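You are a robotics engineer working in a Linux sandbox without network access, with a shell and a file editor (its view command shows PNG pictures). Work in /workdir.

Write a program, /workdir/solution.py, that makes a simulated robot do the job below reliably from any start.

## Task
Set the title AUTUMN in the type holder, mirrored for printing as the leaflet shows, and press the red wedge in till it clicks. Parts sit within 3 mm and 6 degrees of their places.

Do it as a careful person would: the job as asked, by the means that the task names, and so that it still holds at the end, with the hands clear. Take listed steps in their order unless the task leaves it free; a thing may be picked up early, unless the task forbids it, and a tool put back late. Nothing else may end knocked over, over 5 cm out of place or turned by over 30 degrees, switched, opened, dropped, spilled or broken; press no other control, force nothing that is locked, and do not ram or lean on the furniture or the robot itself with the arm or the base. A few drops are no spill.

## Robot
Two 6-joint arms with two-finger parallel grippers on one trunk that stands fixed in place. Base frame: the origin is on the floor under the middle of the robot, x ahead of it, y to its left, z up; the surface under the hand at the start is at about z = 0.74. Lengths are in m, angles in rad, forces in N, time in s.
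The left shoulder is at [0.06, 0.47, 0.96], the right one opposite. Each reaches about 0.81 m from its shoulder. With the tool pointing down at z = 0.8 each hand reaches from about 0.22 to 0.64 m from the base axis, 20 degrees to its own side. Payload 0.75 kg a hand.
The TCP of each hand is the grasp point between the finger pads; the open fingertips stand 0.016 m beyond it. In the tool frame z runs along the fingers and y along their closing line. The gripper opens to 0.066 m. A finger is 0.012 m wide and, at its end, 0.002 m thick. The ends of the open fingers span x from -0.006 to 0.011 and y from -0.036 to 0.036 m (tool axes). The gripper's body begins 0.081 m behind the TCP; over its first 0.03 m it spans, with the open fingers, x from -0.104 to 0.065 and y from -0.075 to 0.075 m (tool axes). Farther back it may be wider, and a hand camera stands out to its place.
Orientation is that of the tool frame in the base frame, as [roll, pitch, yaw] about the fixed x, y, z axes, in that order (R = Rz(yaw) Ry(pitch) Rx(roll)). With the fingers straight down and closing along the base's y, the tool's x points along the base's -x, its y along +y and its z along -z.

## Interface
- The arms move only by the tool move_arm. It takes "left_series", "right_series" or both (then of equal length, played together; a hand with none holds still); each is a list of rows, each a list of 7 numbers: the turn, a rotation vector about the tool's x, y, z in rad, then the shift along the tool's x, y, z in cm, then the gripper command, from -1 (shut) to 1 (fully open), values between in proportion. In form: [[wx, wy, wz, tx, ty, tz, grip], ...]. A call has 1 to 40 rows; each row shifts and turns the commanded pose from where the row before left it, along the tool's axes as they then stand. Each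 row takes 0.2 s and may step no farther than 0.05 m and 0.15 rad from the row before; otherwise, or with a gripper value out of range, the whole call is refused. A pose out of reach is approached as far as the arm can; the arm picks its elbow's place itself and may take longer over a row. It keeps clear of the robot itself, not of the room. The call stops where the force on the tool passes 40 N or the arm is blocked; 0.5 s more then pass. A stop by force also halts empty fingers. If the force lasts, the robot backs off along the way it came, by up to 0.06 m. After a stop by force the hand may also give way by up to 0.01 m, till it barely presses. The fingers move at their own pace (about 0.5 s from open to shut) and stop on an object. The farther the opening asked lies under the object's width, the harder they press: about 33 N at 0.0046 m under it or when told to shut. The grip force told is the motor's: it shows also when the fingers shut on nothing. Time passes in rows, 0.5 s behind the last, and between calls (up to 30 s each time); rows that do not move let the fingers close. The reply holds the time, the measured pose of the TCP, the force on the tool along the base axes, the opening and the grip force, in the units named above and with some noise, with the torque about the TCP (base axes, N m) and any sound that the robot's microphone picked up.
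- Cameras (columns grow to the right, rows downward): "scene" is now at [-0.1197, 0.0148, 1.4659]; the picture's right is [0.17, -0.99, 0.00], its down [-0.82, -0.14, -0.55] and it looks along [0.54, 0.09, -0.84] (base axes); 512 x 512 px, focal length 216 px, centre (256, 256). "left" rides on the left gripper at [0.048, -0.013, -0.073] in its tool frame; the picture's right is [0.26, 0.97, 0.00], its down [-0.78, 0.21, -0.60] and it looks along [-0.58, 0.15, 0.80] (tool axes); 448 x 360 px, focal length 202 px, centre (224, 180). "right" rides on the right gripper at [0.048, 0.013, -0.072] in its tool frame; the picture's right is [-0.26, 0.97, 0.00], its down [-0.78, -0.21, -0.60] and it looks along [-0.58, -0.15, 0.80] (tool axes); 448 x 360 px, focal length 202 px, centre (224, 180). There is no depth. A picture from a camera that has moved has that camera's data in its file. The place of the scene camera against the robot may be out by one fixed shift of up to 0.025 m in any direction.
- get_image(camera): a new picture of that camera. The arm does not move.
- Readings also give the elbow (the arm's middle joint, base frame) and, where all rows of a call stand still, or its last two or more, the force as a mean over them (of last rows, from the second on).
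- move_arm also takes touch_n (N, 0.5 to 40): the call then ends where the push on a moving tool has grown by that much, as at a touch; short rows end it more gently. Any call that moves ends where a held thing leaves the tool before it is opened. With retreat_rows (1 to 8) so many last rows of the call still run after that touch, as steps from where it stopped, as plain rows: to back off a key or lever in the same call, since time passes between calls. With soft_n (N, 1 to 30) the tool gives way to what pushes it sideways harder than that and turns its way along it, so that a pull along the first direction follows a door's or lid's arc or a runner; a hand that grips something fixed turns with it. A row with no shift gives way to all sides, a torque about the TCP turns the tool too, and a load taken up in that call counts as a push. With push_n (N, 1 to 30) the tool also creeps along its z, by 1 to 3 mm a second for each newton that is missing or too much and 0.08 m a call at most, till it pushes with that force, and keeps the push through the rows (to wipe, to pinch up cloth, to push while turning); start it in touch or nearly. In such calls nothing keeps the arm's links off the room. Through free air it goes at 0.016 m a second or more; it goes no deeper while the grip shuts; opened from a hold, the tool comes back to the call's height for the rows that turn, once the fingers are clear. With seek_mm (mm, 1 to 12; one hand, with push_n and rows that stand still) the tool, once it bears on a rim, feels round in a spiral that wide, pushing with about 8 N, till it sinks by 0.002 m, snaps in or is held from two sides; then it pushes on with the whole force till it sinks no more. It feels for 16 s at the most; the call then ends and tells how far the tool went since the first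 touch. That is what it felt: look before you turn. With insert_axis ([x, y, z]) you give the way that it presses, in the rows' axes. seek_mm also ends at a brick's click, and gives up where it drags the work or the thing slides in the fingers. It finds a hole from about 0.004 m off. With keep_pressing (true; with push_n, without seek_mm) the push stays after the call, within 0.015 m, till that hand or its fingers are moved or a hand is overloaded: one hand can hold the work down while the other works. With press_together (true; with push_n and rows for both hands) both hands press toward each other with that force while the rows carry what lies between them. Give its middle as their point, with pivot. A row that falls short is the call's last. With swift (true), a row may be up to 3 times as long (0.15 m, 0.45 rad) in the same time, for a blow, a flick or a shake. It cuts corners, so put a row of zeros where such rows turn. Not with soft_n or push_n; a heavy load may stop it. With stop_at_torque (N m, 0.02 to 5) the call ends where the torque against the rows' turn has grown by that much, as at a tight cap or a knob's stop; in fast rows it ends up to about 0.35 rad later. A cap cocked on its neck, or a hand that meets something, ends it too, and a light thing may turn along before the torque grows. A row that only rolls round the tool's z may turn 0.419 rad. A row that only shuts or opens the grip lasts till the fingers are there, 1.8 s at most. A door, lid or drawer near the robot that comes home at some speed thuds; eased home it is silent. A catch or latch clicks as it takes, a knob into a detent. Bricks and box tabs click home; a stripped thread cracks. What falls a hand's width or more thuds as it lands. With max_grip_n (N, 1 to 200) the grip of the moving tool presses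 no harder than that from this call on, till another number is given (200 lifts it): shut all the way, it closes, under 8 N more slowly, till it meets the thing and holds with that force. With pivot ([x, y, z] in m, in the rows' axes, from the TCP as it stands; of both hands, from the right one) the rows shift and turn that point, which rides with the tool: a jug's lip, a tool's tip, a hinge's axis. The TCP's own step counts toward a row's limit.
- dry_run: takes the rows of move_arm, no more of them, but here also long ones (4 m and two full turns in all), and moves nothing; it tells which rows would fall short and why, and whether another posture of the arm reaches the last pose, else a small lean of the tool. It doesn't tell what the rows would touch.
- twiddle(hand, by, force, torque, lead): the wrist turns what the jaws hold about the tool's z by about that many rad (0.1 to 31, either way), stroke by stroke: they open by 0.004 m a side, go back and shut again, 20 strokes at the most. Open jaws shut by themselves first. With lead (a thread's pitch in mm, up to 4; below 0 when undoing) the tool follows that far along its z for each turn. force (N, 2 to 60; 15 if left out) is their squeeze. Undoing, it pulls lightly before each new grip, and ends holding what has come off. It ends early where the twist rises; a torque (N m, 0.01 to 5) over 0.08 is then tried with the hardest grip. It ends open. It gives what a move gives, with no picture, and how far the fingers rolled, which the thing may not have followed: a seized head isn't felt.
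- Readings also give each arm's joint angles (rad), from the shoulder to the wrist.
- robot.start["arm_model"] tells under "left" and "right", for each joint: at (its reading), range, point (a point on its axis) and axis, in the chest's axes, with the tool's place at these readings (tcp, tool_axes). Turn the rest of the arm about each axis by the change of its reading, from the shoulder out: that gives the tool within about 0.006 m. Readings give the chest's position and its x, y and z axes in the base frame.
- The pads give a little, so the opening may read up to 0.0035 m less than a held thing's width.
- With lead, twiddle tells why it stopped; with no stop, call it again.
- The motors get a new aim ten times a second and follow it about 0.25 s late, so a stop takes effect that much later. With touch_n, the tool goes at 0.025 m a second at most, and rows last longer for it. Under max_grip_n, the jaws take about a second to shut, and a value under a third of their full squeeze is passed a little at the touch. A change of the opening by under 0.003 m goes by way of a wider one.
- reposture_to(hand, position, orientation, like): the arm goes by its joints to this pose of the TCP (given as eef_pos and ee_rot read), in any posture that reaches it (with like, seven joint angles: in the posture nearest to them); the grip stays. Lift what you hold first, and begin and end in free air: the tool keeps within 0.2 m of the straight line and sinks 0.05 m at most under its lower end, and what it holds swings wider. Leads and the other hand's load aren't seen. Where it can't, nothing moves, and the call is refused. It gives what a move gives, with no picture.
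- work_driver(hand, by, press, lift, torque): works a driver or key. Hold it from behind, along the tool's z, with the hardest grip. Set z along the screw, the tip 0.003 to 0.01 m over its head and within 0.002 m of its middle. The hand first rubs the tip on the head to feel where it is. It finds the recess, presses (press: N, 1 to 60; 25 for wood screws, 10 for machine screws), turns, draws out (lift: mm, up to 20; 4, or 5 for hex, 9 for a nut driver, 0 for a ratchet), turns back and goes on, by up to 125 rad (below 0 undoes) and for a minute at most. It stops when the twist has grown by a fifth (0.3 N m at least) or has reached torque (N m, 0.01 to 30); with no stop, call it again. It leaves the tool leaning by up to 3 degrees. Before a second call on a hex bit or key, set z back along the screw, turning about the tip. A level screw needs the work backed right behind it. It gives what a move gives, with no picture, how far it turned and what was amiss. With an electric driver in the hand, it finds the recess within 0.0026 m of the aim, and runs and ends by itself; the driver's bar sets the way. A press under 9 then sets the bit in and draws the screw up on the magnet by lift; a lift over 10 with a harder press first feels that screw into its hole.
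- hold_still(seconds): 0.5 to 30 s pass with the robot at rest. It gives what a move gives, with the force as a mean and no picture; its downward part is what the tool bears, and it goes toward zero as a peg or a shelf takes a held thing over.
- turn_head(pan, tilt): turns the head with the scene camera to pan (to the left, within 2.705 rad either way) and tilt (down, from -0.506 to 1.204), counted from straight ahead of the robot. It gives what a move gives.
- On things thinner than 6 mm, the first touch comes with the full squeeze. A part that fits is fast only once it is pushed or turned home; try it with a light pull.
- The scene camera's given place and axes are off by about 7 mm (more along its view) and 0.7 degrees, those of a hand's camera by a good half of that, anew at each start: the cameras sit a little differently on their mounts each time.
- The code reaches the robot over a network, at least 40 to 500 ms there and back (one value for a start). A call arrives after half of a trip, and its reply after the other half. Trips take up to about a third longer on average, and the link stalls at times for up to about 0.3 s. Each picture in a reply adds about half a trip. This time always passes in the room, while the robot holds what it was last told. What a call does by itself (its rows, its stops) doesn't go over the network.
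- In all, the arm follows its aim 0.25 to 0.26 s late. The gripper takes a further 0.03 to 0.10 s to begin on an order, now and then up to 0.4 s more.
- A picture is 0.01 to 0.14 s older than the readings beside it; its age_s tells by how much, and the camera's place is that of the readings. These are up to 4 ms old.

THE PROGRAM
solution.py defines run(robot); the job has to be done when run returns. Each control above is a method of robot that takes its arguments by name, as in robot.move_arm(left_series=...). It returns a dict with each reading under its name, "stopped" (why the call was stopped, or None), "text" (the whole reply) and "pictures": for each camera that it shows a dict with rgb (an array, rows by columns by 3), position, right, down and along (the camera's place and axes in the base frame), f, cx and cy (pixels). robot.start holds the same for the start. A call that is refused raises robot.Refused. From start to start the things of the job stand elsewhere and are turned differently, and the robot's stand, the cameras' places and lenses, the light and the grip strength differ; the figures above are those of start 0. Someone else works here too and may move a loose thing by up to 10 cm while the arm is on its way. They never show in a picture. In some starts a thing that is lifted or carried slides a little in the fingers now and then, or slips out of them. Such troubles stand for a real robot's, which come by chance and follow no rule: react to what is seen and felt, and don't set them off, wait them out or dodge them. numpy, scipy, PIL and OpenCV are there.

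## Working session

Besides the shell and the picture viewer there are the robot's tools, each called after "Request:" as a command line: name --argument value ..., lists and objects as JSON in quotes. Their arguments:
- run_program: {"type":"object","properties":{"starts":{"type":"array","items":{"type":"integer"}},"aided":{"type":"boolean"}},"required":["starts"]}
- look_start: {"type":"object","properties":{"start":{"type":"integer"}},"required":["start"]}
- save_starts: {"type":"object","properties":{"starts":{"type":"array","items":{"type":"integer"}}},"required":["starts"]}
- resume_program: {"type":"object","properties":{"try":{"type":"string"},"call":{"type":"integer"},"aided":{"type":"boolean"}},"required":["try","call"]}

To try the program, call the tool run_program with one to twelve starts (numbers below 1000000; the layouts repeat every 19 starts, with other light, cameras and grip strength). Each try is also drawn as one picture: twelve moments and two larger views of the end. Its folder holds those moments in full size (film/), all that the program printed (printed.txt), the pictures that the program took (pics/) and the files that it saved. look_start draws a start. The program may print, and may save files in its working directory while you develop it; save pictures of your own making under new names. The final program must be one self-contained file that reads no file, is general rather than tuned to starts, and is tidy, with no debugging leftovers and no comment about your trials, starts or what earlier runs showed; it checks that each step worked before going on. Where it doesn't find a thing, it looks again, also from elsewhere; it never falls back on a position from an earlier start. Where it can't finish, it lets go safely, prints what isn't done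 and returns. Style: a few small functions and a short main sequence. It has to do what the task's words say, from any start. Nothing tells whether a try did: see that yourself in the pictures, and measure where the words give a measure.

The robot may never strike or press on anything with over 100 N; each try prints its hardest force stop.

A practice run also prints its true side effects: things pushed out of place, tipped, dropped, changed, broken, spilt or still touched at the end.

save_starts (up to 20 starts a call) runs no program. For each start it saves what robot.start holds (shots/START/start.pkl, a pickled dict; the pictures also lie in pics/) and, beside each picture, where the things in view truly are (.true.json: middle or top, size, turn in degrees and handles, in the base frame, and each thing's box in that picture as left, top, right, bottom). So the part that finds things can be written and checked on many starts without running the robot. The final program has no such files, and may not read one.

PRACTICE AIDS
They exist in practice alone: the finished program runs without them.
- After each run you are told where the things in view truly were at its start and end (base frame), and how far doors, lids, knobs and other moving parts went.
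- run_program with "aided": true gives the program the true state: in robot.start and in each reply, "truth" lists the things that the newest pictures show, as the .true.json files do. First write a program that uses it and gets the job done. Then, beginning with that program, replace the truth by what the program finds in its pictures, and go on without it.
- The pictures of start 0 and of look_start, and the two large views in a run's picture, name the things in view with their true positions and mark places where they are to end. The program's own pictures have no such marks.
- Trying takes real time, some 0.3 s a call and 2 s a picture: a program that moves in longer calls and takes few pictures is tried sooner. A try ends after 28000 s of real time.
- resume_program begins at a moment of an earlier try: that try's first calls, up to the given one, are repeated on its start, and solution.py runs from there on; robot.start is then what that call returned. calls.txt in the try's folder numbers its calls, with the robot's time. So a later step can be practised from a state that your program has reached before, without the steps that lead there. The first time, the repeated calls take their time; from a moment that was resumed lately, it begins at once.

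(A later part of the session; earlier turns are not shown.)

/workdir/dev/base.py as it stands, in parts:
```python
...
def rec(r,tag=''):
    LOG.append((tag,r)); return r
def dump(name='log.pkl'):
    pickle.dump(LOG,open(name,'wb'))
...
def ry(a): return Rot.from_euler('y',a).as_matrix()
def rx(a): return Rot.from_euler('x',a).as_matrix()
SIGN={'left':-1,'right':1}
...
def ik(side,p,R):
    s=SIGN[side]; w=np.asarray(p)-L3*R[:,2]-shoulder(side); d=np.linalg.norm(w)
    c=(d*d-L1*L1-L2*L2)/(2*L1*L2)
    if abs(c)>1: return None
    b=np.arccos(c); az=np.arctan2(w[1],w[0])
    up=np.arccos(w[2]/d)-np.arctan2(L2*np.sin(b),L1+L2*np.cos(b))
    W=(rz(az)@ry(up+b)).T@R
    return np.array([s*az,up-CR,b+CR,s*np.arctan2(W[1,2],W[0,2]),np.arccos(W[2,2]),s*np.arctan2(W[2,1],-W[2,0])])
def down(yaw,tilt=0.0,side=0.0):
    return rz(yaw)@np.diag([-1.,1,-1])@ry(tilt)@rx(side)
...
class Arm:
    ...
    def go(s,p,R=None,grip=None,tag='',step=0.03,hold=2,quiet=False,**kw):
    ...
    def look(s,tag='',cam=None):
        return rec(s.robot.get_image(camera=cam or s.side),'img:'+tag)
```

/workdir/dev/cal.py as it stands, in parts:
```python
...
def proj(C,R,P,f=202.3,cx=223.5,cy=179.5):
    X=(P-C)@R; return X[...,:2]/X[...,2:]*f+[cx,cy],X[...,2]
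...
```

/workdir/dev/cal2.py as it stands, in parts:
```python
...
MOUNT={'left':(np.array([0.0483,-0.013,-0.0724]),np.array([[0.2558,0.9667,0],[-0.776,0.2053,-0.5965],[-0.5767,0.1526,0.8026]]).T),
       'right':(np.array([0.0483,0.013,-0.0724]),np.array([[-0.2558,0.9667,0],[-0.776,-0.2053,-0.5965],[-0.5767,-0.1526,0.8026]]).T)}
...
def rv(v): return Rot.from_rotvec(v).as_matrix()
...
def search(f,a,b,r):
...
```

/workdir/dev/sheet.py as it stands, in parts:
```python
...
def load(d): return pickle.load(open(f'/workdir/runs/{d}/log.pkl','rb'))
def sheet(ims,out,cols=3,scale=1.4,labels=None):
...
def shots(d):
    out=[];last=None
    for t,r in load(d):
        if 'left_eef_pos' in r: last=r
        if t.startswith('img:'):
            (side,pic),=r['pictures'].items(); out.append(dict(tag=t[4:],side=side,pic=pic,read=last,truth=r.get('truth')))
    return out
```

Request:
run_program --starts '[50]'

```text
start 50: the program ran to its end; ended at 137 s after 90 calls; force stops 0; side effects: none; picture: runs/007_start50/film.png
truly, at the start (base frame, m): type holder middle [0.48, 0.098, 0.753], turned -95.0 degrees; letter-a type block middle [0.324, 0.2, 0.752], turned 65.0 degrees; letter-u type block middle [0.303, -0.101, 0.752], turned -32.0 degrees; letter-t type block middle [0.402, 0.01, 0.752], turned -142.0 degrees; letter-u type block middle [0.435, -0.223, 0.752], turned -16.0 degrees; letter-m type block middle [0.449, -0.158, 0.752], turned 115.0 degrees; letter-n type block middle [0.455, 0.246, 0.752], turned 82.0 degrees; locking wedge middle [0.336, 0.278, 0.75], turned 147.0 degrees; stove pillar middle [0.346, -0.281, 0.773], turned -90.0 degrees; letter-v type block middle [0.381, 0.095, 0.752], turned -95.0 degrees; stove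 pillar middle [0.346, -0.327, 0.773], turned -90.0 degrees; letter-w type block middle [0.326, 0.033, 0.752], turned -86.0 degrees; tealight middle [0.486, -0.325, 0.747], turned -90.0 degrees; stove pillar middle [0.346, -0.373, 0.773], turned -90.0 degrees; pillar rack middle [0.346, -0.35, 0.746], turned -90.0 degrees; seal handle middle [0.346, -0.419, 0.777], turned -90.0 degrees
truly, at the end (base frame, m): type holder middle [0.48, 0.098, 0.753], turned -95.0 degrees; letter-a type block middle [0.324, 0.2, 0.752], turned 65.0 degrees; letter-u type block middle [0.303, -0.101, 0.752], turned -32.0 degrees; letter-t type block middle [0.402, 0.01, 0.752], turned -142.0 degrees; letter-u type block middle [0.435, -0.223, 0.752], turned -16.0 degrees; letter-m type block middle [0.449, -0.158, 0.752], turned 115.0 degrees; letter-n type block middle [0.455, 0.246, 0.752], turned 82.0 degrees; locking wedge middle [0.336, 0.278, 0.75], turned 147.0 degrees; letter-v type block middle [0.381, 0.095, 0.752], turned -95.0 degrees; type leaflet middle [0.639, 0.057, 0.873], turned -89.0 degrees; letter-w type block middle [0.326, 0.033, 0.752], turned -86.0 degrees; stove pillar middle [0.346, -0.281, 0.773], turned -90.0 degrees; stove pillar middle [0.346, -0.327, 0.773], turned -90.0 degrees; stove pillar middle [0.346, -0.373, 0.773], turned -90.0 degrees; seal handle middle [0.346, -0.419, 0.777], turned -90.0 degrees; pillar rack middle [0.346, -0.35, 0.746], turned -90.0 degrees
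see right [ 0.36 -0.16  0.9 ] mm [-0.4 -3.2 -5.8] dq [-11  10   2 -67  -8  59] F [0.1, -0.1, -7.5] w 0.0661  
show left [0.36 0.12 0.84] mm [-0.4  2.   1.4] dq [ 0 -1 -2 -3 13  4] F [-5.3, 6.2, 1.8] w 0.0661  
show left [0.36 0.12 0.84] mm [0.3 0.2 1.5] dq [ 0  1 -4  0  6 -9] F [-5.9, 6.5, -0.7] w 0.0661  
park right [ 0.3 -0.3  1. ] mm [-1.7  0.1 -4.4] dq [ 0  6  9  7 -9  4] F [0.8, -0.5, -5.3] w 0.0661  
base left [0.47 0.06 0.82] mm [-2.4 -0.3  1.3] dq [  4  -1  -4 -11  12  11] F [-7.0, 6.0, 2.4] w 0.0661
```

```bash
cd /workdir/dev; python3 - <<'EOF'
from cal2 import *
p0=np.array([0.47,0.06,0.82]);q0=None;t=0
for tag,r in load('007_start50'):
    if tag[:2] in('ba','ax','ro','st') and 'cmd' in r:
        m=np.array(r['left_eef_pos']);Rm=Rot.from_euler('xyz',r['left_ee_rot']).as_matrix();q=np.delete(r['left_joint angles'],2);qc=ik('left',*r['cmd'][1:])
        if q0 is None:q0=qc
        print('%-8s'%tag,*['%5.1f'%v for v in (m-p0)*1e3],'|',*['%4.0f'%v for v in (qc-q0)*1e3],'|',*['%4.0f'%v for v in (q-q0)*1e3],'|',*['%3.0f'%v for v in r['left_wrist_force']])
S={s['tag']:s['pic']['rgb'] for s in shots('007_start50')}
g=lambda im:(255*(im/255.)**0.5).astype(np.uint8)
sheet([g(S['see'][::-1,::-1]),g(cv2.resize(S['scene'][100:280,150:374],None,fx=2,fy=2)),g(cv2.resize(S['scene2'][100:280,150:374],None,fx=2,fy=2))],'a.png',3,1.3)
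EOF
```

```text
base      -2.4  -0.3   1.3 |    0    0    0    0    0    0 |    4   -1   -4  -11   12   11 |  -7   6   2
ax0 1     -1.8  -0.7   1.1 |   -1    3   -5   -1    3    0 |    4    1   -7  -11   12   11 |  -8   6   2
ax0 2     -0.6  -1.6   1.2 |   -2    5  -10   -2    5    1 |    4    3  -12  -11   12   11 |  -8   7   2
ax0 3      1.0  -1.5   1.6 |   -4    8  -15   -3    8    1 |    0    6  -18  -11   14   11 |  -9   5   2
ax0 4      2.4  -1.4   2.0 |   -5   10  -20   -3   11    2 |   -1   10  -26  -11   18   11 |  -9   5   2
ax0 6      4.2  -1.3   1.5 |   -7   16  -31   -5   16    3 |   -3   15  -35  -11   23   13 | -10   7   1
ax0 8      6.0  -1.8   1.3 |   -9   21  -41   -7   21    4 |   -5   20  -46  -12   28   13 | -10   6   2
ax0 10     8.1  -2.2   1.6 |  -12   27  -52   -9   27    5 |   -6   27  -60  -14   35   13 |  -9   7   1
ax0 9      8.2  -2.1   1.5 |  -10   24  -46   -8   24    5 |   -6   27  -60  -14   35   13 |   0  -0   2
ax0 8      8.0  -1.5   0.8 |   -9   21  -41   -7   21    4 |   -6   27  -56  -14   33   13 |   4  -3   1
ax0 7      7.9  -1.4   0.6 |   -8   18  -36   -6   19    3 |   -6   27  -56  -14   33   13 |   3  -3   0
ax0 6      6.9  -0.4  -1.2 |   -7   16  -31   -5   16    3 |   -6   27  -49  -14   30   13 |   5  -3   1
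ax0 4      5.5   0.9  -5.1 |   -5   10  -20   -3   11    2 |   -6   26  -33   -9   16    8 |   7  -4  -0
ax0 2      2.7   1.4  -8.3 |   -2    5  -10   -2    5    1 |   -5   26  -23   -7   11    6 |   8  -6  -2
ax0 0      0.2   2.2 -10.7 |    0    0    0    0    0    0 |   -3   24  -12   -5    5    4 |   9  -7  -3
ax0 -2    -2.6   2.2 -12.5 |    2   -5   10    2   -5   -1 |    0   22   -2   -4   -0    4 |  10  -8  -5
ax0 -4    -4.4   2.9 -12.0 |    5  -10   20    3  -10   -2 |    2   15   10   -2   -5    3 |  10  -8  -4
ax0 -6    -6.5   2.0 -12.2 |    7  -15   30    5  -16   -3 |    6   12   19    0  -10    3 |  10  -7  -4
ax0 -5    -6.5   1.9 -12.0 |    6  -13   25    4  -13   -2 |    6   12   19    0  -10    3 |   6  -4  -4
ax0 -4    -6.3   1.9 -11.7 |    5  -10   20    3  -10   -2 |    6   12   19    0  -10    1 |   4  -3  -4
ax0 -2    -6.5   1.8 -11.2 |    2   -5   10    2   -5   -1 |    6   12   17    0   -8    1 |  -2  -0  -2
ax0 0     -4.6   0.7  -7.9 |    0    0    0    0    0    0 |    4   12    5   -2   -1    1 |  -3   2  -3
ax1 1     -4.1   0.9  -7.6 |   -2   -2    4    1   -1   -3 |    4   10    5   -2   -1    3 |  -3   1  -2
ax1 2     -2.4   2.0  -7.3 |   -3   -4    8    2   -2   -6 |    0   10    5   -2   -1   -1 |  -0  -0  -2
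ax1 3     -1.9   2.5  -7.1 |   -5   -6   11    4   -3   -9 |   -1   10    5    0   -1   -6 |   5  -5  -2
ax1 4     -1.5   3.3  -7.1 |   -6   -8   15    5   -4  -11 |   -3   10    5    0   -1   -6 |   5  -4  -1
ax1 6     -2.0   5.1  -8.4 |   -9  -12   23    7   -5  -17 |   -5    8   12    2   -1  -11 |   8  -6  -3
ax1 8     -2.6   7.0 -10.1 |  -12  -16   30    9   -7  -23 |   -8    8   17    3   -1  -18 |   9  -7  -3
ax1 10    -3.1   9.6 -12.1 |  -16  -19   38   12   -9  -28 |  -12    8   26    7   -3  -25 |   9  -8  -4
ax1 9     -3.1   9.6 -11.8 |  -14  -17   34   11   -8  -26 |  -12    6   28    7   -3  -25 |   8  -5  -4
ax1 8     -2.9   9.6 -11.4 |  -12  -16   30    9   -7  -23 |  -12    6   28    7   -3  -25 |   5  -4  -4
ax1 7     -2.7   9.5 -11.1 |  -11  -14   27    8   -6  -20 |  -12    6   28    7   -3  -24 |   2  -2  -3
ax1 6     -1.3   8.9  -9.7 |   -9  -12   23    7   -5  -17 |  -12    6   22    5   -3  -18 |  -1   2  -3
ax1 4     -1.5   7.1  -8.2 |   -6   -8   15    5   -4  -11 |   -8    5   17    3   -3  -11 |  -3   2  -2
ax1 2     -1.1   4.9  -6.4 |   -3   -4    8    2   -2   -6 |   -6    5   12    2   -1   -6 |  -5   3  -1
ax1 0     -0.4   2.6  -4.3 |    0    0    0    0    0    0 |   -3    5    3    0   -1   -3 |  -4   3  -2
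ax1 -2    -0.2   0.4  -2.2 |    3    4   -8   -2    2    6 |    0    6   -4   -4   -0    3 |  -7   5   0
ax1 -4     1.1  -2.6   1.2 |    6    8  -16   -5    4   11 |    4    6  -16   -7    4   11 |  -9   7   1
ax1 -6     0.8  -4.6   1.5 |    9   12  -24   -7    6   17 |    7    8  -21   -9    5   17 |  -7   7   2
ax1 -5     0.9  -4.8   1.6 |    8   10  -20   -6    5   14 |    7   10  -23   -9    5   18 |  -4   3   2
ax1 -4     0.9  -4.8   1.5 |    6    8  -16   -5    4   11 |    7   10  -23   -9    5   17 |  -1   1   1
ax1 -2     0.1  -4.5   0.7 |    3    4   -8   -2    2    6 |    7   10  -21   -9    5   10 |   3  -3   1
ax1 0     -0.6  -1.8  -2.1 |    0    0    0    0    0    0 |    4   10  -11   -5    4    3 |   5  -4   1
ax2 1     -0.8  -1.6  -2.4 |    0   -2   -0   -1    2    1 |    2   10   -9   -4    4    3 |   6  -5  -1
ax2 2     -0.8  -1.6  -2.4 |    0   -3   -1   -2    4    3 |    2   10   -9   -4    4    3 |   2  -2  -0
ax2 3     -0.8  -1.4  -2.4 |    0   -5   -1   -3    6    4 |    2    8   -9   -4    4    3 |   3  -4  -2
ax2 4     -1.3  -0.8  -2.5 |    0   -7   -2   -4    7    6 |    2    8   -9   -5    7    6 |   2  -2  -2
ax2 6     -1.7  -0.4  -2.5 |    0  -10   -3   -6   11    9 |    2    8   -9   -7   11    8 |   4  -3  -3
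ax2 8     -2.5  -0.2  -2.5 |    0  -13   -4   -8   15   12 |    2    8   -9   -9   16   11 |   2  -2  -3
ax2 10    -2.9   0.2  -2.4 |    0  -17   -5  -10   19   15 |    2    8   -9  -11   19   15 |   1  -2  -4
ax2 9     -2.8   0.2  -2.0 |    0  -15   -4   -9   17   13 |    2    6   -9  -11   19   15 |   3  -3  -3
ax2 8     -2.8   0.4  -1.8 |    0  -13   -4   -8   15   12 |    2    6  -11  -11   19   15 |   2  -3  -3
ax2 7     -2.6   0.3  -1.5 |    0  -12   -3   -7   13   10 |    2    6  -11  -11   19   15 |   2  -2  -2
ax2 6     -2.1   0.3  -1.1 |    0  -10   -3   -6   11    9 |    2    6  -11  -11   18   15 |   2  -2  -1
ax2 4     -1.0  -0.5  -0.7 |    0   -7   -2   -4    7    6 |    2    5   -9   -9   11   10 |   5  -4  -0
ax2 2     -0.6  -0.7  -0.6 |    0   -3   -1   -2    4    3 |    2    5   -9   -7    9    6 |   4  -2   0
ax2 0     -0.4  -0.9  -0.4 |    0    0    0    0    0    0 |    2    5   -9   -5    7    4 |   1  -2   1
ax2 -2     0.1  -1.4  -0.2 |    0    3    1    2   -4   -3 |    2    5   -9   -4    2    3 |   2  -2   2
ax2 -4     0.5  -1.7  -0.4 |    0    7    2    4   -7   -6 |    2    5   -7    0   -3   -3 |   3  -2   2
ax2 -6     0.6  -1.8  -0.7 |    0   10    2    6  -11   -9 |    2    5   -5    0   -5   -4 |  -0  -1   3
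ax2 -5     0.8  -1.5  -0.9 |    0    9    2    5   -9   -7 |    2    6   -5    2   -7   -4 |  -1   0   3
ax2 -4     0.7  -1.4  -1.2 |    0    7    2    4   -7   -6 |    2    6   -5    2   -7   -4 |  -2   1   1
ax2 -2     0.5  -1.2  -1.4 |    0    3    1    2   -4   -3 |    2    6   -5    0   -5   -3 |  -3   1   0
ax2 0     -0.2  -0.9  -2.1 |    0    0    0    0    0    0 |    2    6   -5   -2   -1    1 |   0  -0  -0
roll 1    -1.0  -0.4  -2.4 |    0    0    0    0    0  -17 |    2    6   -5   -5    4   -6 |   1  -1   0
roll 2    -1.2  -0.4  -2.4 |    0    0    0    0    0  -35 |    2    6   -5   -5    5  -29 |  -3   3   0
roll 3    -1.5  -1.2  -1.7 |    0    0    0    0    0  -52 |    2    6   -5    2    4  -53 |  -0  -0   1
roll 4    -1.2  -0.7  -1.9 |    0    0    0    0    0  -70 |    2    6   -5   -2    4  -60 |  -3   3  -0
roll 6    -1.2  -0.4  -2.2 |    0    0    0    0    0 -105 |    2    6   -5   -4    5 -102 |   0  -1   1
roll 5    -0.4  -0.9  -1.8 |    0    0    0   -0   -0  -87 |    2    6   -5    0   -0  -95 |   3  -2   1
roll 4    -0.6  -0.2  -2.2 |    0    0    0    0    0  -70 |    2    6   -5   -5    4  -62 |  -3   2   0
roll 3    -0.7  -0.5  -2.0 |    0    0    0    0    0  -52 |    2    6   -5   -2    2  -62 |   3  -2   1
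roll 2    -0.7  -0.9  -1.9 |    0    0    0    0    0  -35 |    2    6   -5    0    2  -39 |   1  -1   0
roll 1    -1.2  -0.4  -2.1 |    0    0    0    0    0  -17 |    2    6   -7   -4    7  -15 |  -1   1  -1
roll 0    -0.5  -0.9  -1.8 |    0    0    0    0    0    0 |    2    6   -5    0    2   -6 |   3  -3  -0
roll -1   -0.7  -1.2  -1.7 |    0    0    0    0    0   17 |    2    6   -5    2    2    4 |   1  -1   0
roll -2   -0.9  -0.1  -2.3 |    0    0    0    0    0   35 |    2    6   -5   -5    5   34 |  -0   1   0
roll 0    -0.9  -0.9  -1.7 |    0    0    0    0    0    0 |    2    6   -5    2    4   -4 |  -1   0   0
still     -0.9  -0.8  -1.8 |    0    0    0    0    0    0 |    0    6   -5    3    4   -4 |  -1  -0   0
still     -0.8  -0.7  -1.8 |    0    0    0    0    0    0 |    0    6   -5    3    4   -4 |  -0  -0   2
still     -0.8  -0.7  -1.8 |    0    0    0    0    0    0 |    0    6   -5    3    4   -4 |  -0   0  -1
```

View /workdir/pics/a.png

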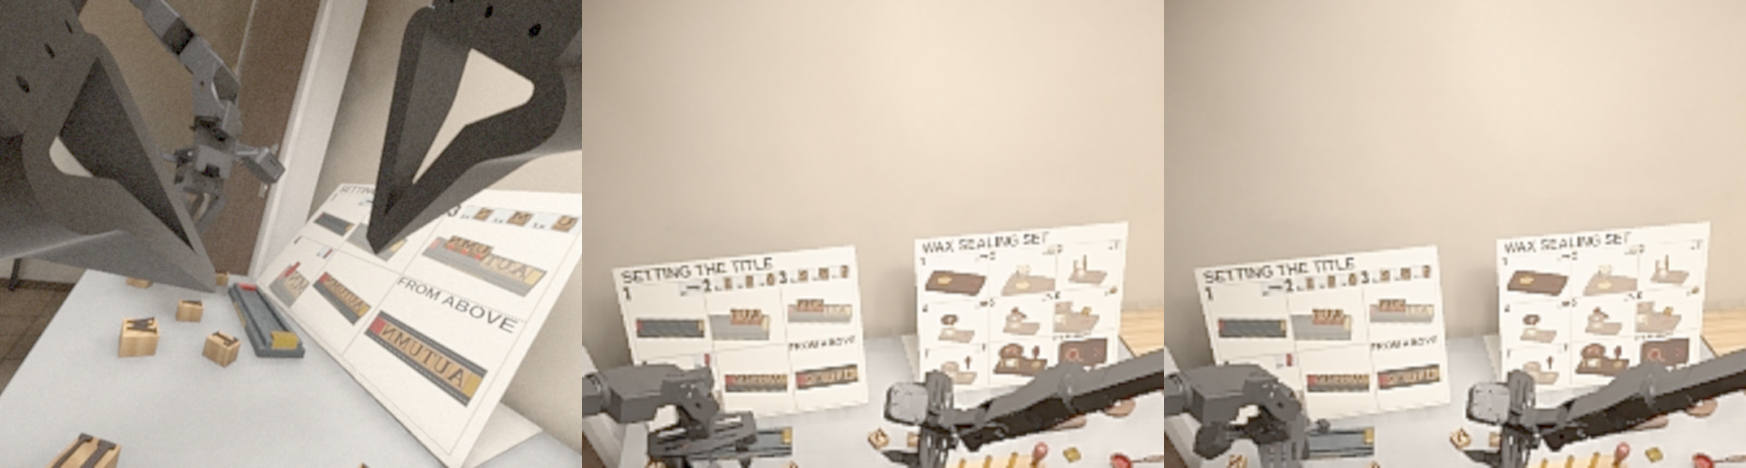

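```bash
cd /workdir; cat > dev/e5.py <<'EOF'
def run(robot):
    L,R=Arm(robot,'left'),Arm(robot,'right')
    rec(robot.start,'start')
    rng=np.random.default_rng(1)
    T={t['name']:t for t in robot.start['truth']}
    h=np.array(T['type holder']['centre']); v=np.array(T['letter-v type block']['centre']); foot=v[0]+0.165
    for A,B in((L,R),(R,L)):
        s=SIGN[A.side]
        B.go([0.27,0.36*s,1.0],down(0),tag='park',quiet=True)
        n=0
        for yaw in np.linspace(-1.9,3.6,16)*-s:
            for k in range(400):
                t=rng.uniform(-0.1,0.55); Rm=down(yaw)@ry(t)@rx(rng.uniform(-.1,.1))
                aim=h+[rng.uniform(-0.12,0),rng.uniform(-0.12,0.12)-s*0.04,0]
                d=rng.uniform(0.15,0.22); p=aim-Rm@[-0.35,0.1*-s,0.93]*d-Rm@[0.048,0.013*s,-0.073]
                q=ik(A.side,p,Rm)
                if q is None or q[1]>1.1 or q[2]<0.45 or abs(q[5])>2.9 or not 0.3<q[4]<2.0 or p[2]<0.82: continue
                body=p+np.array([[x,y,z] for x in(-.104,.065) for y in(-.075,.075) for z in(-.08,-.13)])@Rm.T
                if (body[:,0]>foot-0.02+np.minimum(body[:,2]-0.74,0.15)*0.5).any() or body[:,2].min()<0.84: continue
                A.go(p,Rm,grip=[1,1,0.4,-0.1][n%4],tag=f'{A.side[0]}{n}',quiet=True,hold=3); A.look(f'{A.side[0]}{n}'); n+=1; break
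        if A is R:
            p=np.array([foot-0.03,v[1]-0.19,0.835]); A.go(p,down(0.0)@ry(-0.35),grip=1,tag='leaf'); A.look('leaf')
            A.go([0.3,-0.2,0.95],down(0),tag='up')
    dump()
EOF
cat dev/base.py dev/e5.py > solution.py
```

```text
(no output)
```

Request:
run_program --starts '[58,63,31,18]' --aided true

```text
start 58: the program ran to its end; ended at 170 s after 71 calls; force stops 0; side effects: none; picture: runs/008_start58/film.png
truly, at the start (base frame, m): type holder middle [0.408, -0.037, 0.753], turned 89.0 degrees; letter-a type block middle [0.303, 0.131, 0.752], turned 41.0 degrees; letter-u type block middle [0.435, -0.222, 0.752], turned -142.0 degrees; letter-t type block middle [0.381, -0.194, 0.752], turned -102.0 degrees; letter-u type block middle [0.384, -0.268, 0.752], turned 23.0 degrees; letter-m type block middle [0.285, -0.203, 0.752], turned -161.0 degrees; letter-n type block middle [0.427, 0.131, 0.752], turned -122.0 degrees; locking wedge middle [0.333, 0.061, 0.75], turned -98.0 degrees; stove pillar middle [0.296, -0.381, 0.773], turned -90.0 degrees; tealight middle [0.436, -0.425, 0.747], turned -90.0 degrees; stove pillar middle [0.296, -0.427, 0.773], turned -90.0 degrees; letter-v type block middle [0.331, -0.005, 0.752], turned -95.0 degrees; stove pillar middle [0.296, -0.473, 0.773], turned -90.0 degrees; pillar rack middle [0.296, -0.45, 0.746], turned -90.0 degrees; seal handle middle [0.296, -0.519, 0.777], turned -90.0 degrees; letter-w type block middle [0.276, -0.067, 0.752], turned -86.0 degrees
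truly, at the end (base frame, m): type holder middle [0.408, -0.037, 0.753], turned 89.0 degrees; letter-a type block middle [0.303, 0.131, 0.752], turned 41.0 degrees; letter-u type block middle [0.435, -0.222, 0.752], turned -142.0 degrees; letter-t type block middle [0.381, -0.194, 0.752], turned -102.0 degrees; letter-u type block middle [0.384, -0.268, 0.752], turned 23.0 degrees; letter-m type block middle [0.285, -0.203, 0.752], turned -161.0 degrees; letter-n type block middle [0.427, 0.131, 0.752], turned -122.0 degrees; locking wedge middle [0.333, 0.061, 0.75], turned -98.0 degrees; letter-w type block middle [0.276, -0.067, 0.752], turned -86.0 degrees; stove pillar middle [0.296, -0.381, 0.773], turned -90.0 degrees; letter-v type block middle [0.331, -0.005, 0.752], turned -95.0 degrees; stove pillar middle [0.296, -0.427, 0.773], turned -90.0 degrees; door lever middle [0.556, 0.411, 1.021], turned to -0.0 degrees (shut 0.0, open 40.0); type leaflet middle [0.597, -0.126, 0.873], turned -89.0 degrees; pillar rack middle [0.296, -0.45, 0.746], turned -90.0 degrees; stove pillar middle [0.296, -0.473, 0.773], turned -90.0 degrees
truly, parts that move: door lever turns from 0 (shut) to 40 (open) degrees: -0 at the start, -0 to -0 on the way, -0 at the end; door turns from 0 (shut) to 100 (open) degrees: 0 at the start, 0 to 0 on the way, 0 at the end
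leaf right [ 0.466 -0.195  0.835] mm [-1.  -2.1  0.4] dq [ -2  -1   2  -3   7 -11] F [-5.1, -3.1, 1.8] w 0.0661  
up right [ 0.3  -0.2   0.95] mm [ 3.6 -0.4 -3.3] dq [ -3  18  -9 -10  -1   2] F [6.3, 5.6, -1.3] w 0.0661

start 63: the program ran to its end; ended at 188 s after 71 calls; force stops 0; side effects: none; picture: runs/008_start63/film.png
truly, at the start (base frame, m): type holder middle [0.444, 0.094, 0.753], turned -88.0 degrees; letter-a type block middle [0.341, 0.198, 0.752], turned 145.0 degrees; letter-u type block middle [0.329, 0.0, 0.752], turned 155.0 degrees; letter-t type block middle [0.424, -0.118, 0.752], turned 152.0 degrees; letter-u type block middle [0.499, 0.29, 0.752], turned 112.0 degrees; letter-m type block middle [0.351, -0.097, 0.752], turned 115.0 degrees; letter-n type block middle [0.37, 0.252, 0.752], turned 33.0 degrees; locking wedge middle [0.43, 0.243, 0.75], turned -152.0 degrees; letter-w type block middle [0.326, 0.083, 0.752], turned -86.0 degrees; door lever middle [0.606, 0.561, 1.021], turned to -0.0 degrees (shut 0.0, open 40.0); stove pillar middle [0.346, -0.231, 0.773], turned -90.0 degrees; letter-v type block middle [0.381, 0.145, 0.752], turned -95.0 degrees; stove pillar middle [0.346, -0.277, 0.773], turned -90.0 degrees; stove pillar middle [0.346, -0.323, 0.773], turned -90.0 degrees; pillar rack middle [0.346, -0.3, 0.746], turned -90.0 degrees; type leaflet middle [0.627, 0.046, 0.873], turned -90.0 degrees
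truly, at the end (base frame, m): type holder middle [0.457, 0.023, 0.753], turned -90.0 degrees; letter-a type block middle [0.341, 0.198, 0.752], turned 145.0 degrees; letter-u type block middle [0.329, 0.0, 0.752], turned 155.0 degrees; letter-t type block middle [0.424, -0.118, 0.752], turned 152.0 degrees; letter-u type block middle [0.499, 0.29, 0.752], turned 112.0 degrees; letter-m type block middle [0.351, -0.097, 0.752], turned 115.0 degrees; letter-n type block middle [0.37, 0.252, 0.752], turned 33.0 degrees; locking wedge middle [0.43, 0.243, 0.75], turned -152.0 degrees; stove pillar middle [0.346, -0.231, 0.773], turned -90.0 degrees; stove pillar middle [0.346, -0.277, 0.773], turned -90.0 degrees; stove pillar middle [0.346, -0.323, 0.773], turned -90.0 degrees; pillar rack middle [0.346, -0.3, 0.746], turned -90.0 degrees; seal handle middle [0.346, -0.369, 0.777], turned -90.0 degrees; tealight middle [0.486, -0.275, 0.747], turned -90.0 degrees; square seal head middle [0.361, -0.45, 0.75], turned -78.0 degrees; sealing set board middle [0.466, -0.425, 0.747], turned -90.0 degrees
truly, parts that move: door lever turns from 0 (shut) to 40 (open) degrees: -0 at the start, -0 to -0 on the way, -0 at the end
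leaf right [ 0.516 -0.045  0.835] mm [-3.4  3.2  1.1] dq [ 6  3 -9 10  9 -7] F [-11.4, -12.0, 1.1] w 0.0661  
up right [ 0.3  -0.2   0.95] mm [ 2.9  1.6 -2.5] dq [-3 14 -9  0 -4 -4] F [6.7, 6.2, -1.5] w 0.0661

start 31: the program ran to its end; ended at 155 s after 71 calls; force stops 0; side effects: none; picture: runs/008_start31/film.png
truly, at the start (base frame, m): type holder middle [0.48, 0.098, 0.753], turned -95.0 degrees; letter-a type block middle [0.324, 0.2, 0.752], turned 65.0 degrees; letter-u type block middle [0.303, -0.101, 0.752], turned -32.0 degrees; letter-t type block middle [0.402, 0.01, 0.752], turned -142.0 degrees; letter-u type block middle [0.436, -0.223, 0.752], turned -16.0 degrees; letter-m type block middle [0.449, -0.158, 0.752], turned 115.0 degrees; letter-n type block middle [0.455, 0.247, 0.752], turned 82.0 degrees; locking wedge middle [0.336, 0.278, 0.75], turned 147.0 degrees; letter-v type block middle [0.381, 0.095, 0.752], turned -95.0 degrees; letter-w type block middle [0.326, 0.033, 0.752], turned -86.0 degrees; stove pillar middle [0.346, -0.281, 0.773], turned -90.0 degrees; type leaflet middle [0.639, 0.057, 0.873], turned -89.0 degrees; stove pillar middle [0.346, -0.327, 0.773], turned -90.0 degrees; stove pillar middle [0.346, -0.373, 0.773], turned -90.0 degrees; pillar rack middle [0.346, -0.35, 0.746], turned -90.0 degrees; seal handle middle [0.346, -0.419, 0.777], turned -90.0 degrees
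truly, at the end (base frame, m): type holder middle [0.48, 0.098, 0.753], turned -95.0 degrees; letter-a type block middle [0.324, 0.2, 0.752], turned 65.0 degrees; letter-u type block middle [0.303, -0.101, 0.752], turned -32.0 degrees; letter-t type block middle [0.402, 0.01, 0.752], turned -142.0 degrees; letter-u type block middle [0.436, -0.223, 0.752], turned -16.0 degrees; letter-m type block middle [0.449, -0.158, 0.752], turned 115.0 degrees; letter-n type block middle [0.455, 0.247, 0.752], turned 82.0 degrees; locking wedge middle [0.336, 0.278, 0.75], turned 147.0 degrees; stove pillar middle [0.346, -0.281, 0.773], turned -90.0 degrees; stove pillar middle [0.346, -0.327, 0.773], turned -90.0 degrees; stove pillar middle [0.346, -0.373, 0.773], turned -90.0 degrees; pillar rack middle [0.346, -0.35, 0.746], turned -90.0 degrees; seal handle middle [0.346, -0.419, 0.777], turned -90.0 degrees; tealight middle [0.486, -0.325, 0.747], turned -90.0 degrees; letter-w type block middle [0.326, 0.033, 0.752], turned -86.0 degrees; letter-v type block middle [0.381, 0.095, 0.752], turned -95.0 degrees
leaf right [ 0.516 -0.095  0.835] mm [ -2.9  -1.8 -12.5] dq [  1  27 -11   6  12 -10] F [7.1, 6.5, -1.7] w 0.066  
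up right [ 0.3  -0.2   0.95] mm [ 2.1  0.5 -3.8] dq [-3 16 -6  0 -2  1] F [4.9, 5.9, -1.7] w 0.066

start 18: the program ran to its end; ended at 178 s after 72 calls; force stops 0; side effects: none; picture: runs/008_start18/film.png
truly, at the start (base frame, m): type holder middle [0.491, -0.002, 0.753], turned -89.0 degrees; letter-a type block middle [0.404, 0.05, 0.752], turned 38.0 degrees; letter-u type block middle [0.381, -0.09, 0.752], turned -141.0 degrees; letter-t type block middle [0.453, -0.237, 0.752], turned 122.0 degrees; letter-u type block middle [0.298, -0.205, 0.752], turned 173.0 degrees; letter-m type block middle [0.381, -0.281, 0.752], turned -113.0 degrees; letter-n type block middle [0.33, 0.12, 0.752], turned -85.0 degrees; locking wedge middle [0.313, 0.054, 0.75], turned -152.0 degrees; letter-v type block middle [0.381, -0.005, 0.752], turned -95.0 degrees; letter-w type block middle [0.326, -0.067, 0.752], turned -86.0 degrees; stove pillar middle [0.346, -0.381, 0.773], turned -90.0 degrees; type leaflet middle [0.644, -0.038, 0.873], turned -92.0 degrees; stove pillar middle [0.346, -0.427, 0.773], turned -90.0 degrees; pillar rack middle [0.346, -0.45, 0.746], turned -90.0 degrees; stove pillar middle [0.346, -0.473, 0.773], turned -90.0 degrees; tealight middle [0.486, -0.425, 0.747], turned -90.0 degrees
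truly, at the end (base frame, m): type holder middle [0.491, -0.002, 0.753], turned -89.0 degrees; letter-a type block middle [0.404, 0.05, 0.752], turned 38.0 degrees; letter-u type block middle [0.381, -0.09, 0.752], turned -141.0 degrees; letter-t type block middle [0.453, -0.237, 0.752], turned 122.0 degrees; letter-u type block middle [0.298, -0.205, 0.752], turned 173.0 degrees; letter-m type block middle [0.381, -0.281, 0.752], turned -113.0 degrees; letter-n type block middle [0.33, 0.12, 0.752], turned -85.0 degrees; locking wedge middle [0.313, 0.054, 0.75], turned -152.0 degrees; letter-w type block middle [0.326, -0.067, 0.752], turned -86.0 degrees; stove pillar middle [0.346, -0.381, 0.773], turned -90.0 degrees; letter-v type block middle [0.381, -0.005, 0.752], turned -95.0 degrees; stove pillar middle [0.346, -0.427, 0.773], turned -90.0 degrees; pillar rack middle [0.346, -0.45, 0.746], turned -90.0 degrees; stove pillar middle [0.346, -0.473, 0.773], turned -90.0 degrees; door lever middle [0.606, 0.411, 1.021], turned to -0.0 degrees (shut 0.0, open 40.0); tealight middle [0.486, -0.425, 0.747], turned -90.0 degrees
truly, parts that move: door lever turns from 0 (shut) to 40 (open) degrees: -0 at the start, -0 to -0 on the way, -0 at the end
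leaf right [ 0.516 -0.195  0.835] mm [ -2.9   0.8 -10.6] dq [  3  25 -10  12   5 -12] F [8.2, 6.0, -3.9] w 0.066  
up right [ 0.3  -0.2   0.95] mm [ 2.   0.2 -3.2] dq [-4 12 -4  2 -4 -4] F [5.3, 4.7, -1.2] w 0.066
```

```bash
ls /workdir/runs
```

```text
002_start13
003_start0
004_start12
006_start126
007_start50
008_start18
008_start31
008_start58
008_start63
```

```bash
cd /workdir/dev; cat > fing0.py <<'EOF'
from cal2 import *
c,R=MOUNT['left']
# line points: (u,v,finger sign,opening)
inner=[(159,140,-1,66),(62,326,-1,66),(285,170,1,66),(319,345,1,66),(196,157,-1,28),(125,350,-1,28),(253,168,1,28),(268,340,1,28)]
outer=[(159,120.5,-1,66),(0,136,-1,66),(292,155,1,66),(448,226,1,66),(199,131,-1,28),(80,161,-1,28),(260,148,1,28),(375,220,1,28)]
tips=[(159,120.5,-1,66,6),(159,140,-1,66,-6),(292,155,1,66,6),(285,170,1,66,-6)]
def P(x,p,s,w): return proj(c+x[:3]*1e-3,R,np.array([p[0],s*(w/2+p[1]),p[2]])*1e-3)[0]
def dl(a,b,u): t=(b-a)/np.linalg.norm(b-a); return t[0]*(u[1]-a[1])-t[1]*(u[0]-a[0])
def f(x):
    r=[dl(P(x,(x[3],0,16),s,w),P(x,(x[4],0,-40),s,w),(u,v)) for u,v,s,w in inner]
    r+=[dl(P(x,(x[5],x[8],16),s,w),P(x,(x[6],x[7],-40),s,w),(u,v)) for u,v,s,w in outer]
    for u,v,s,w,k in tips: r+=list(P(x,(x[3] if k<0 else x[5],0,16),s,w)-(u,v))
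    return np.r_[r,x[:3]/2.5,(x[3]+6)/1,(x[5]-6)/1]
o=least_squares(f,[0,0,0,-6,-10,6,25,20,1]);print(o.x,o.fun.round(1))
ims=[s['pic']['rgb'][::-1,::-1] for r in('008_start58','008_start31') for s in shots(r) if s['tag']=='leaf']
S=shots('008_start58'); ims+=[(255*(np.median([s['pic']['rgb'] for s in S if s['side']=='left' and abs(s['read']['left_grip_width']-w)<.003],0)/255)**.5).astype(np.uint8) for w in(.046,.03)]
sheet(ims,'a.png',2,1.8)
EOF
python3 fing0.py
```

```text
[ -3.8801   1.3301   0.2331  -4.4431 -13.2019   5.064   20.6624  14.1685  -1.2071] [-5.3 -1.3 -2.5  6.1 -4.7 19.1 -4.8 -7.8  0.3 -5.2  0.1 -6.3  0.2  1.9 -0.8  2.6 -4.3 -0.3 -5.5 -0.8 -1.7 -1.5 -2.8 -1.  -1.6  0.5  0.1  1.6 -0.9]
```

View /workdir/pics/a.png

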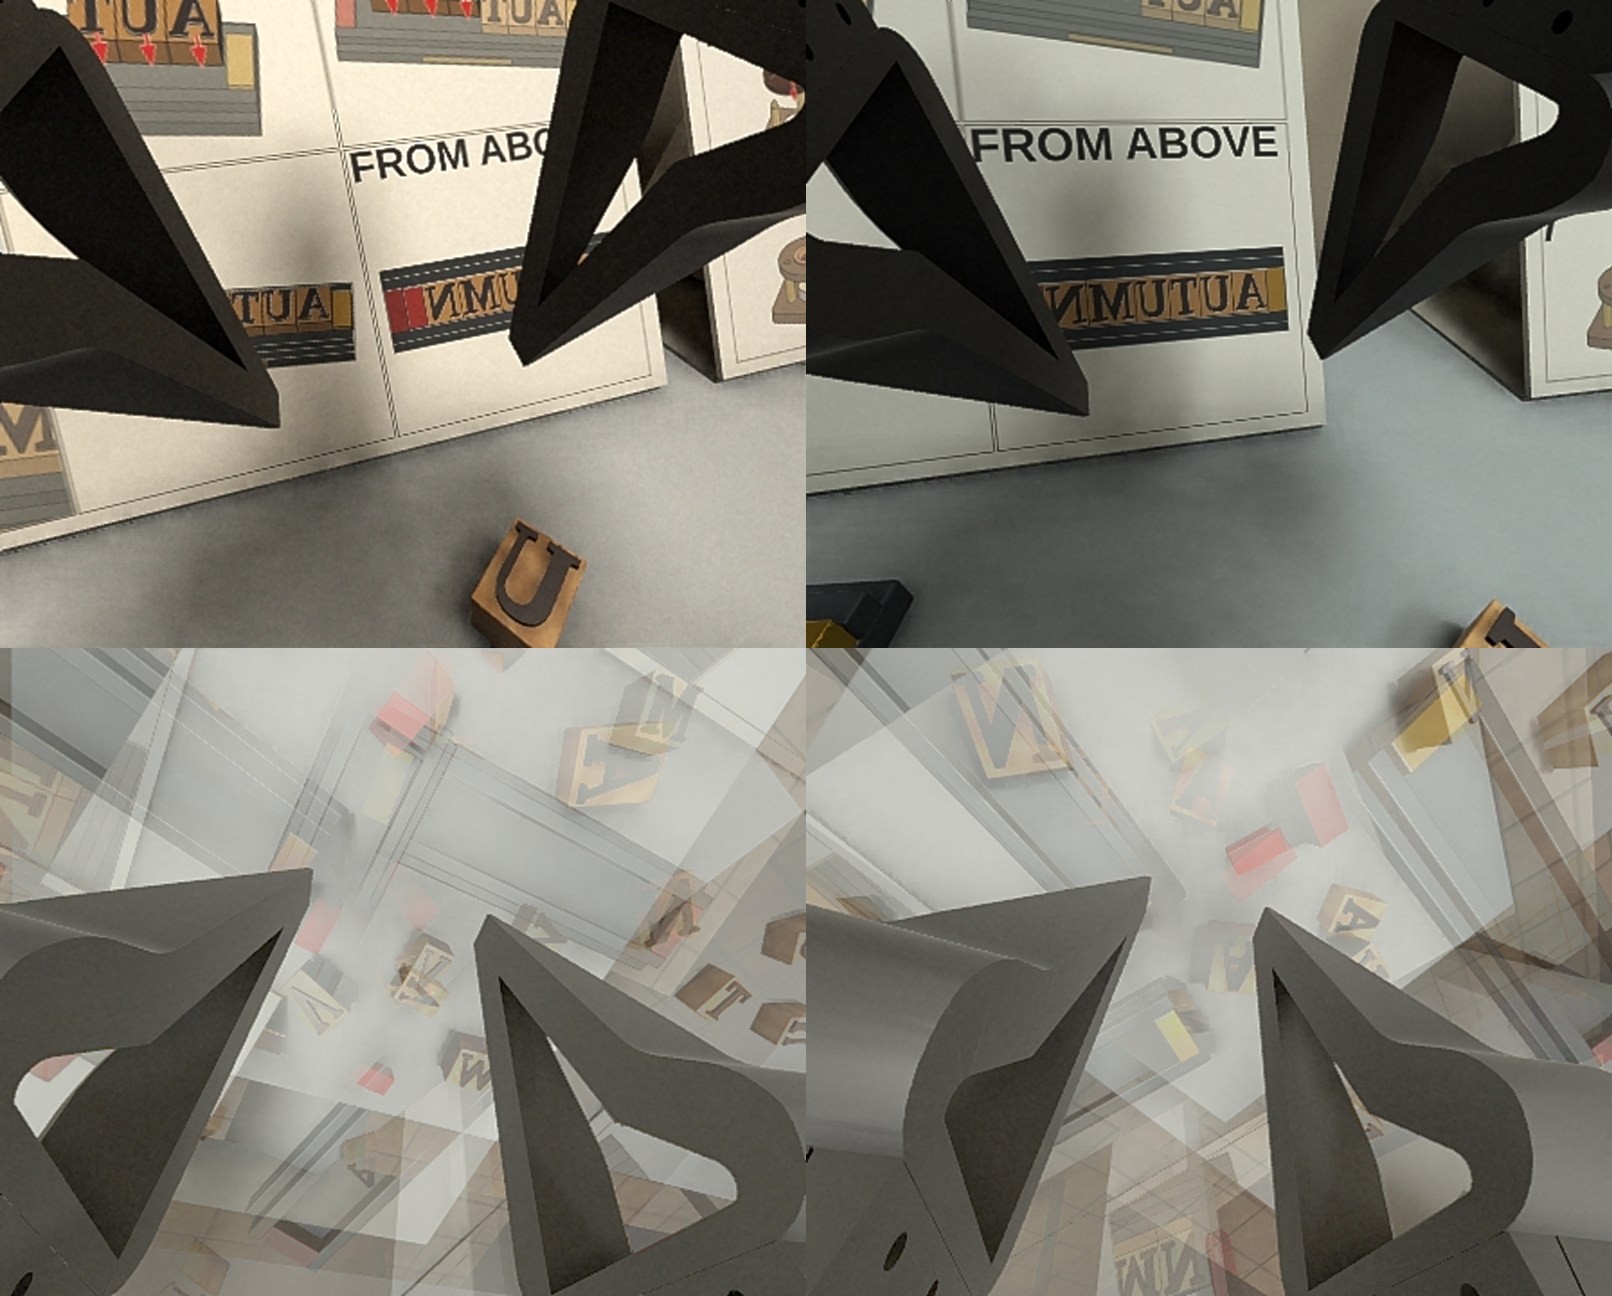

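```bash
cd /workdir/dev; cat > fing1.py <<'EOF'
from cal2 import *
import glob
from scipy.optimize._numdiff import approx_derivative
cams=[]
for f in sorted(glob.glob('../shots/*/start.pkl')):
    s=pickle.load(open(f,'rb'))
    for side in SIGN: cams.append((side,[(s['pictures'][side]['rgb'],s[side+'_grip_width'])]))
for r in ['008_start58','008_start31','008_start63','008_start18']:
    S=shots(r)
    for side in SIGN: cams.append((side,[(s['pic']['rgb'],s['read'][side+'_grip_width']) for s in S if s['side']==side][:12]))
cams=[(side,[(np.sqrt(im.astype(np.float32).mean(2))*16,w) for im,w in I]) for side,I in cams]
def lines(g,w):
    A=[];B=[]
    for s in(-1,1):
        for a,b,n in(((g[0],g[1],15),(g[2],g[3],-30),8),((g[4],g[5],15),(g[6],g[7],-12),6),((g[0]+1.5,g[8],16),(g[4]-1.5,g[8],16),2)):
            p=np.linspace(a,b,n+1)*1e-3; p[:,1]=s*(w/2+p[:,1]); A.append(p[:-1]);B.append(p[1:])
    return np.concatenate(A),np.concatenate(B)
def cam(side,m): c,R=MOUNT[side]; return c+m[:3]*1e-3,rv(m[3:]*1e-2)@R
g=np.array([-5.5,0,-10,3,5.5,0.5,14,12,0.]); M=np.zeros((len(cams),6))
# start from hand-picked points
c,R=MOUNT['left']
inner=[(159,140,-1,66),(62,326,-1,66),(285,170,1,66),(319,345,1,66),(196,157,-1,28),(125,350,-1,28),(253,168,1,28),(268,340,1,28)]
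outer=[(159,120.5,-1,66),(0,136,-1,66),(292,155,1,66),(448,226,1,66),(199,131,-1,28),(80,161,-1,28),(260,148,1,28),(375,220,1,28)]
P=lambda x,p,s,w: proj(c+x[8:11]*1e-3,R,np.array([p[0],s*(w/2+p[1]),p[2]])*1e-3)[0]
def dl(a,b,u): t=(b-a)/np.linalg.norm(b-a); return t[0]*(u[1]-a[1])-t[1]*(u[0]-a[0])
o=least_squares(lambda x:np.r_[[dl(P(x,(x[0],x[1],15),s,w),P(x,(x[2],x[3],-30),s,w),(u,v)) for u,v,s,w in inner],[dl(P(x,(x[4],x[5],15),s,w),P(x,(x[6],x[7],-12),s,w),(u,v)) for u,v,s,w in outer],x[8:]/2,x[0]+5.5,x[4]-5.5],np.r_[g[:8],0,0,0],loss='soft_l1');print(o.x.round(1),o.fun.round(1))
g[:8]=o.x[:8]
for r in [16,14,12,8,6,4,3,2,2,2]:
    H=np.eye(9)*1e-3;b=np.zeros(9);keep=[];E=[]
    for i,(side,I) in enumerate(cams):
        obs=[]
        for im,w in I:
            A,B=lines(g,w); a,_=proj(*cam(side,M[i]),A); bb,_=proj(*cam(side,M[i]),B); m=(a+bb)/2
            n,d,wt=search(im[...,None],a,bb,r); wt=wt*((m>5).all(1)&(m<[443,355]).all(1)); obs.append((w,n,(m*n).sum(1)+d,wt))
        def F(x):
            return np.concatenate([((proj(*cam(side,M[i]+x[9:]),sum(lines(g+x[:9],w))/2)[0]*n).sum(1)-c_)*wt for w,n,c_,wt in obs])
        e=F(np.zeros(15));J=approx_derivative(F,np.zeros(15),method='2-point',abs_step=1e-4);E.append(e)
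        wt=1/(1+(e/max(.4,r/3))**2)/0.5**2/np.sqrt(len(I)); h=J.T@(J*wt[:,None]);v=-J.T@(wt*e)
        pr=1/np.array([2.3]*3+[0.45]*3)**2; h[9:,9:]+=np.diag(pr); v[9:]-=pr*M[i]
        K=np.linalg.inv(h[9:,9:]); H+=h[:9,:9]-h[:9,9:]@K@h[9:,:9]; b+=v[:9]-h[:9,9:]@K@v[9:]; keep.append((K,v[9:],h[9:,:9]))
    dg=np.linalg.solve(H,b); g=g+dg
    for i,(K,v,h) in enumerate(keep): M[i]+=K@(v-h@dg)
    print(r,g.round(2),np.median(np.abs(np.concatenate(E))).round(2))
print(M.mean(0),M.std(0)); print(M[-8:].round(2))
ims=[]
for i,k in((-8,2),(-7,3)):
    side,I=cams[i]; im,w=I[k]; o=cv2.cvtColor(cv2.resize(np.clip(im,0,255).astype(np.uint8),None,fx=2,fy=2),cv2.COLOR_GRAY2RGB)
    for u,v in proj(*cam(side,M[i]),np.concatenate(lines(g,w)))[0]: cv2.circle(o,(int(u*2+1),int(v*2+1)),2,(0,255,0),-1)
    ims.append(o)
sheet(ims,'a.png',2,0.8)
EOF
time python3 fing1.py
```

```text
[ -5.    0.5 -23.1   5.7   5.4   5.2  12.3  13.8  -2.1  -1.    0.9] [ 0.1  0.3  0.   0.  -1.1 -0.1 -1.1  0.2  1.4 -0.4  0.2 -8.9 -0.2  0.3  0.5  3.2 -1.1 -0.5  0.4  0.5 -0.1]
16 [ -3.89   0.52 -20.96   5.28   4.92   6.95  10.68  18.05   0.04] 3.58
14 [ -3.41   0.39 -18.88   4.46   5.38   6.03  11.01  17.13   0.12] 0.68
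12 [ -3.1    0.22 -18.2    4.17   5.78   5.31  11.37  16.43   0.07] 0.4
8 [ -3.11   0.17 -18.33   4.16   6.11   4.89  11.69  16.17  -0.01] 0.31
6 [ -3.06   0.15 -18.45   4.2    6.24   4.82  12.03  15.69  -0.04] 0.23
4 [ -3.04   0.14 -18.57   4.27   6.35   4.75  12.31  15.22  -0.05] 0.18
3 [ -3.03   0.14 -18.71   4.34   6.53   4.39  12.44  14.96  -0.05] 0.16
2 [ -2.98   0.12 -18.83   4.41   6.72   3.94  12.54  14.7   -0.04] 0.13
2 [ -2.92   0.1  -18.89   4.44   6.87   3.48  12.6   14.49  -0.02] 0.11
2 [ -2.88   0.09 -18.89   4.46   6.98   3.22  12.66  14.34  -0.  ] 0.1
[-0.     -0.3277  0.5378  0.0118  0.0093  0.0636] [2.6267 1.5777 5.0677 0.2444 0.1941 0.5903]
[[-2.73  2.7   1.36  0.14 -0.48 -0.53]
 [-0.58 -0.68  0.29 -0.03 -0.19  0.44]
 [ 2.17 -1.86 -1.41  0.11 -0.08 -0.06]
 [ 3.74 -0.36 -2.68  0.3  -0.15 -0.06]
 [-3.76 -0.31  3.35  0.31 -0.18 -0.35]
 [-2.97  1.45  5.47 -0.2  -0.07  0.67]
 [ 5.89 -0.09 -7.    0.24  0.33 -0.6 ]
 [ 0.71 -1.94  5.15 -0.1   0.13  0.04]]
real	0m6.160s
user	0m5.378s
sys	0m0.417s
```

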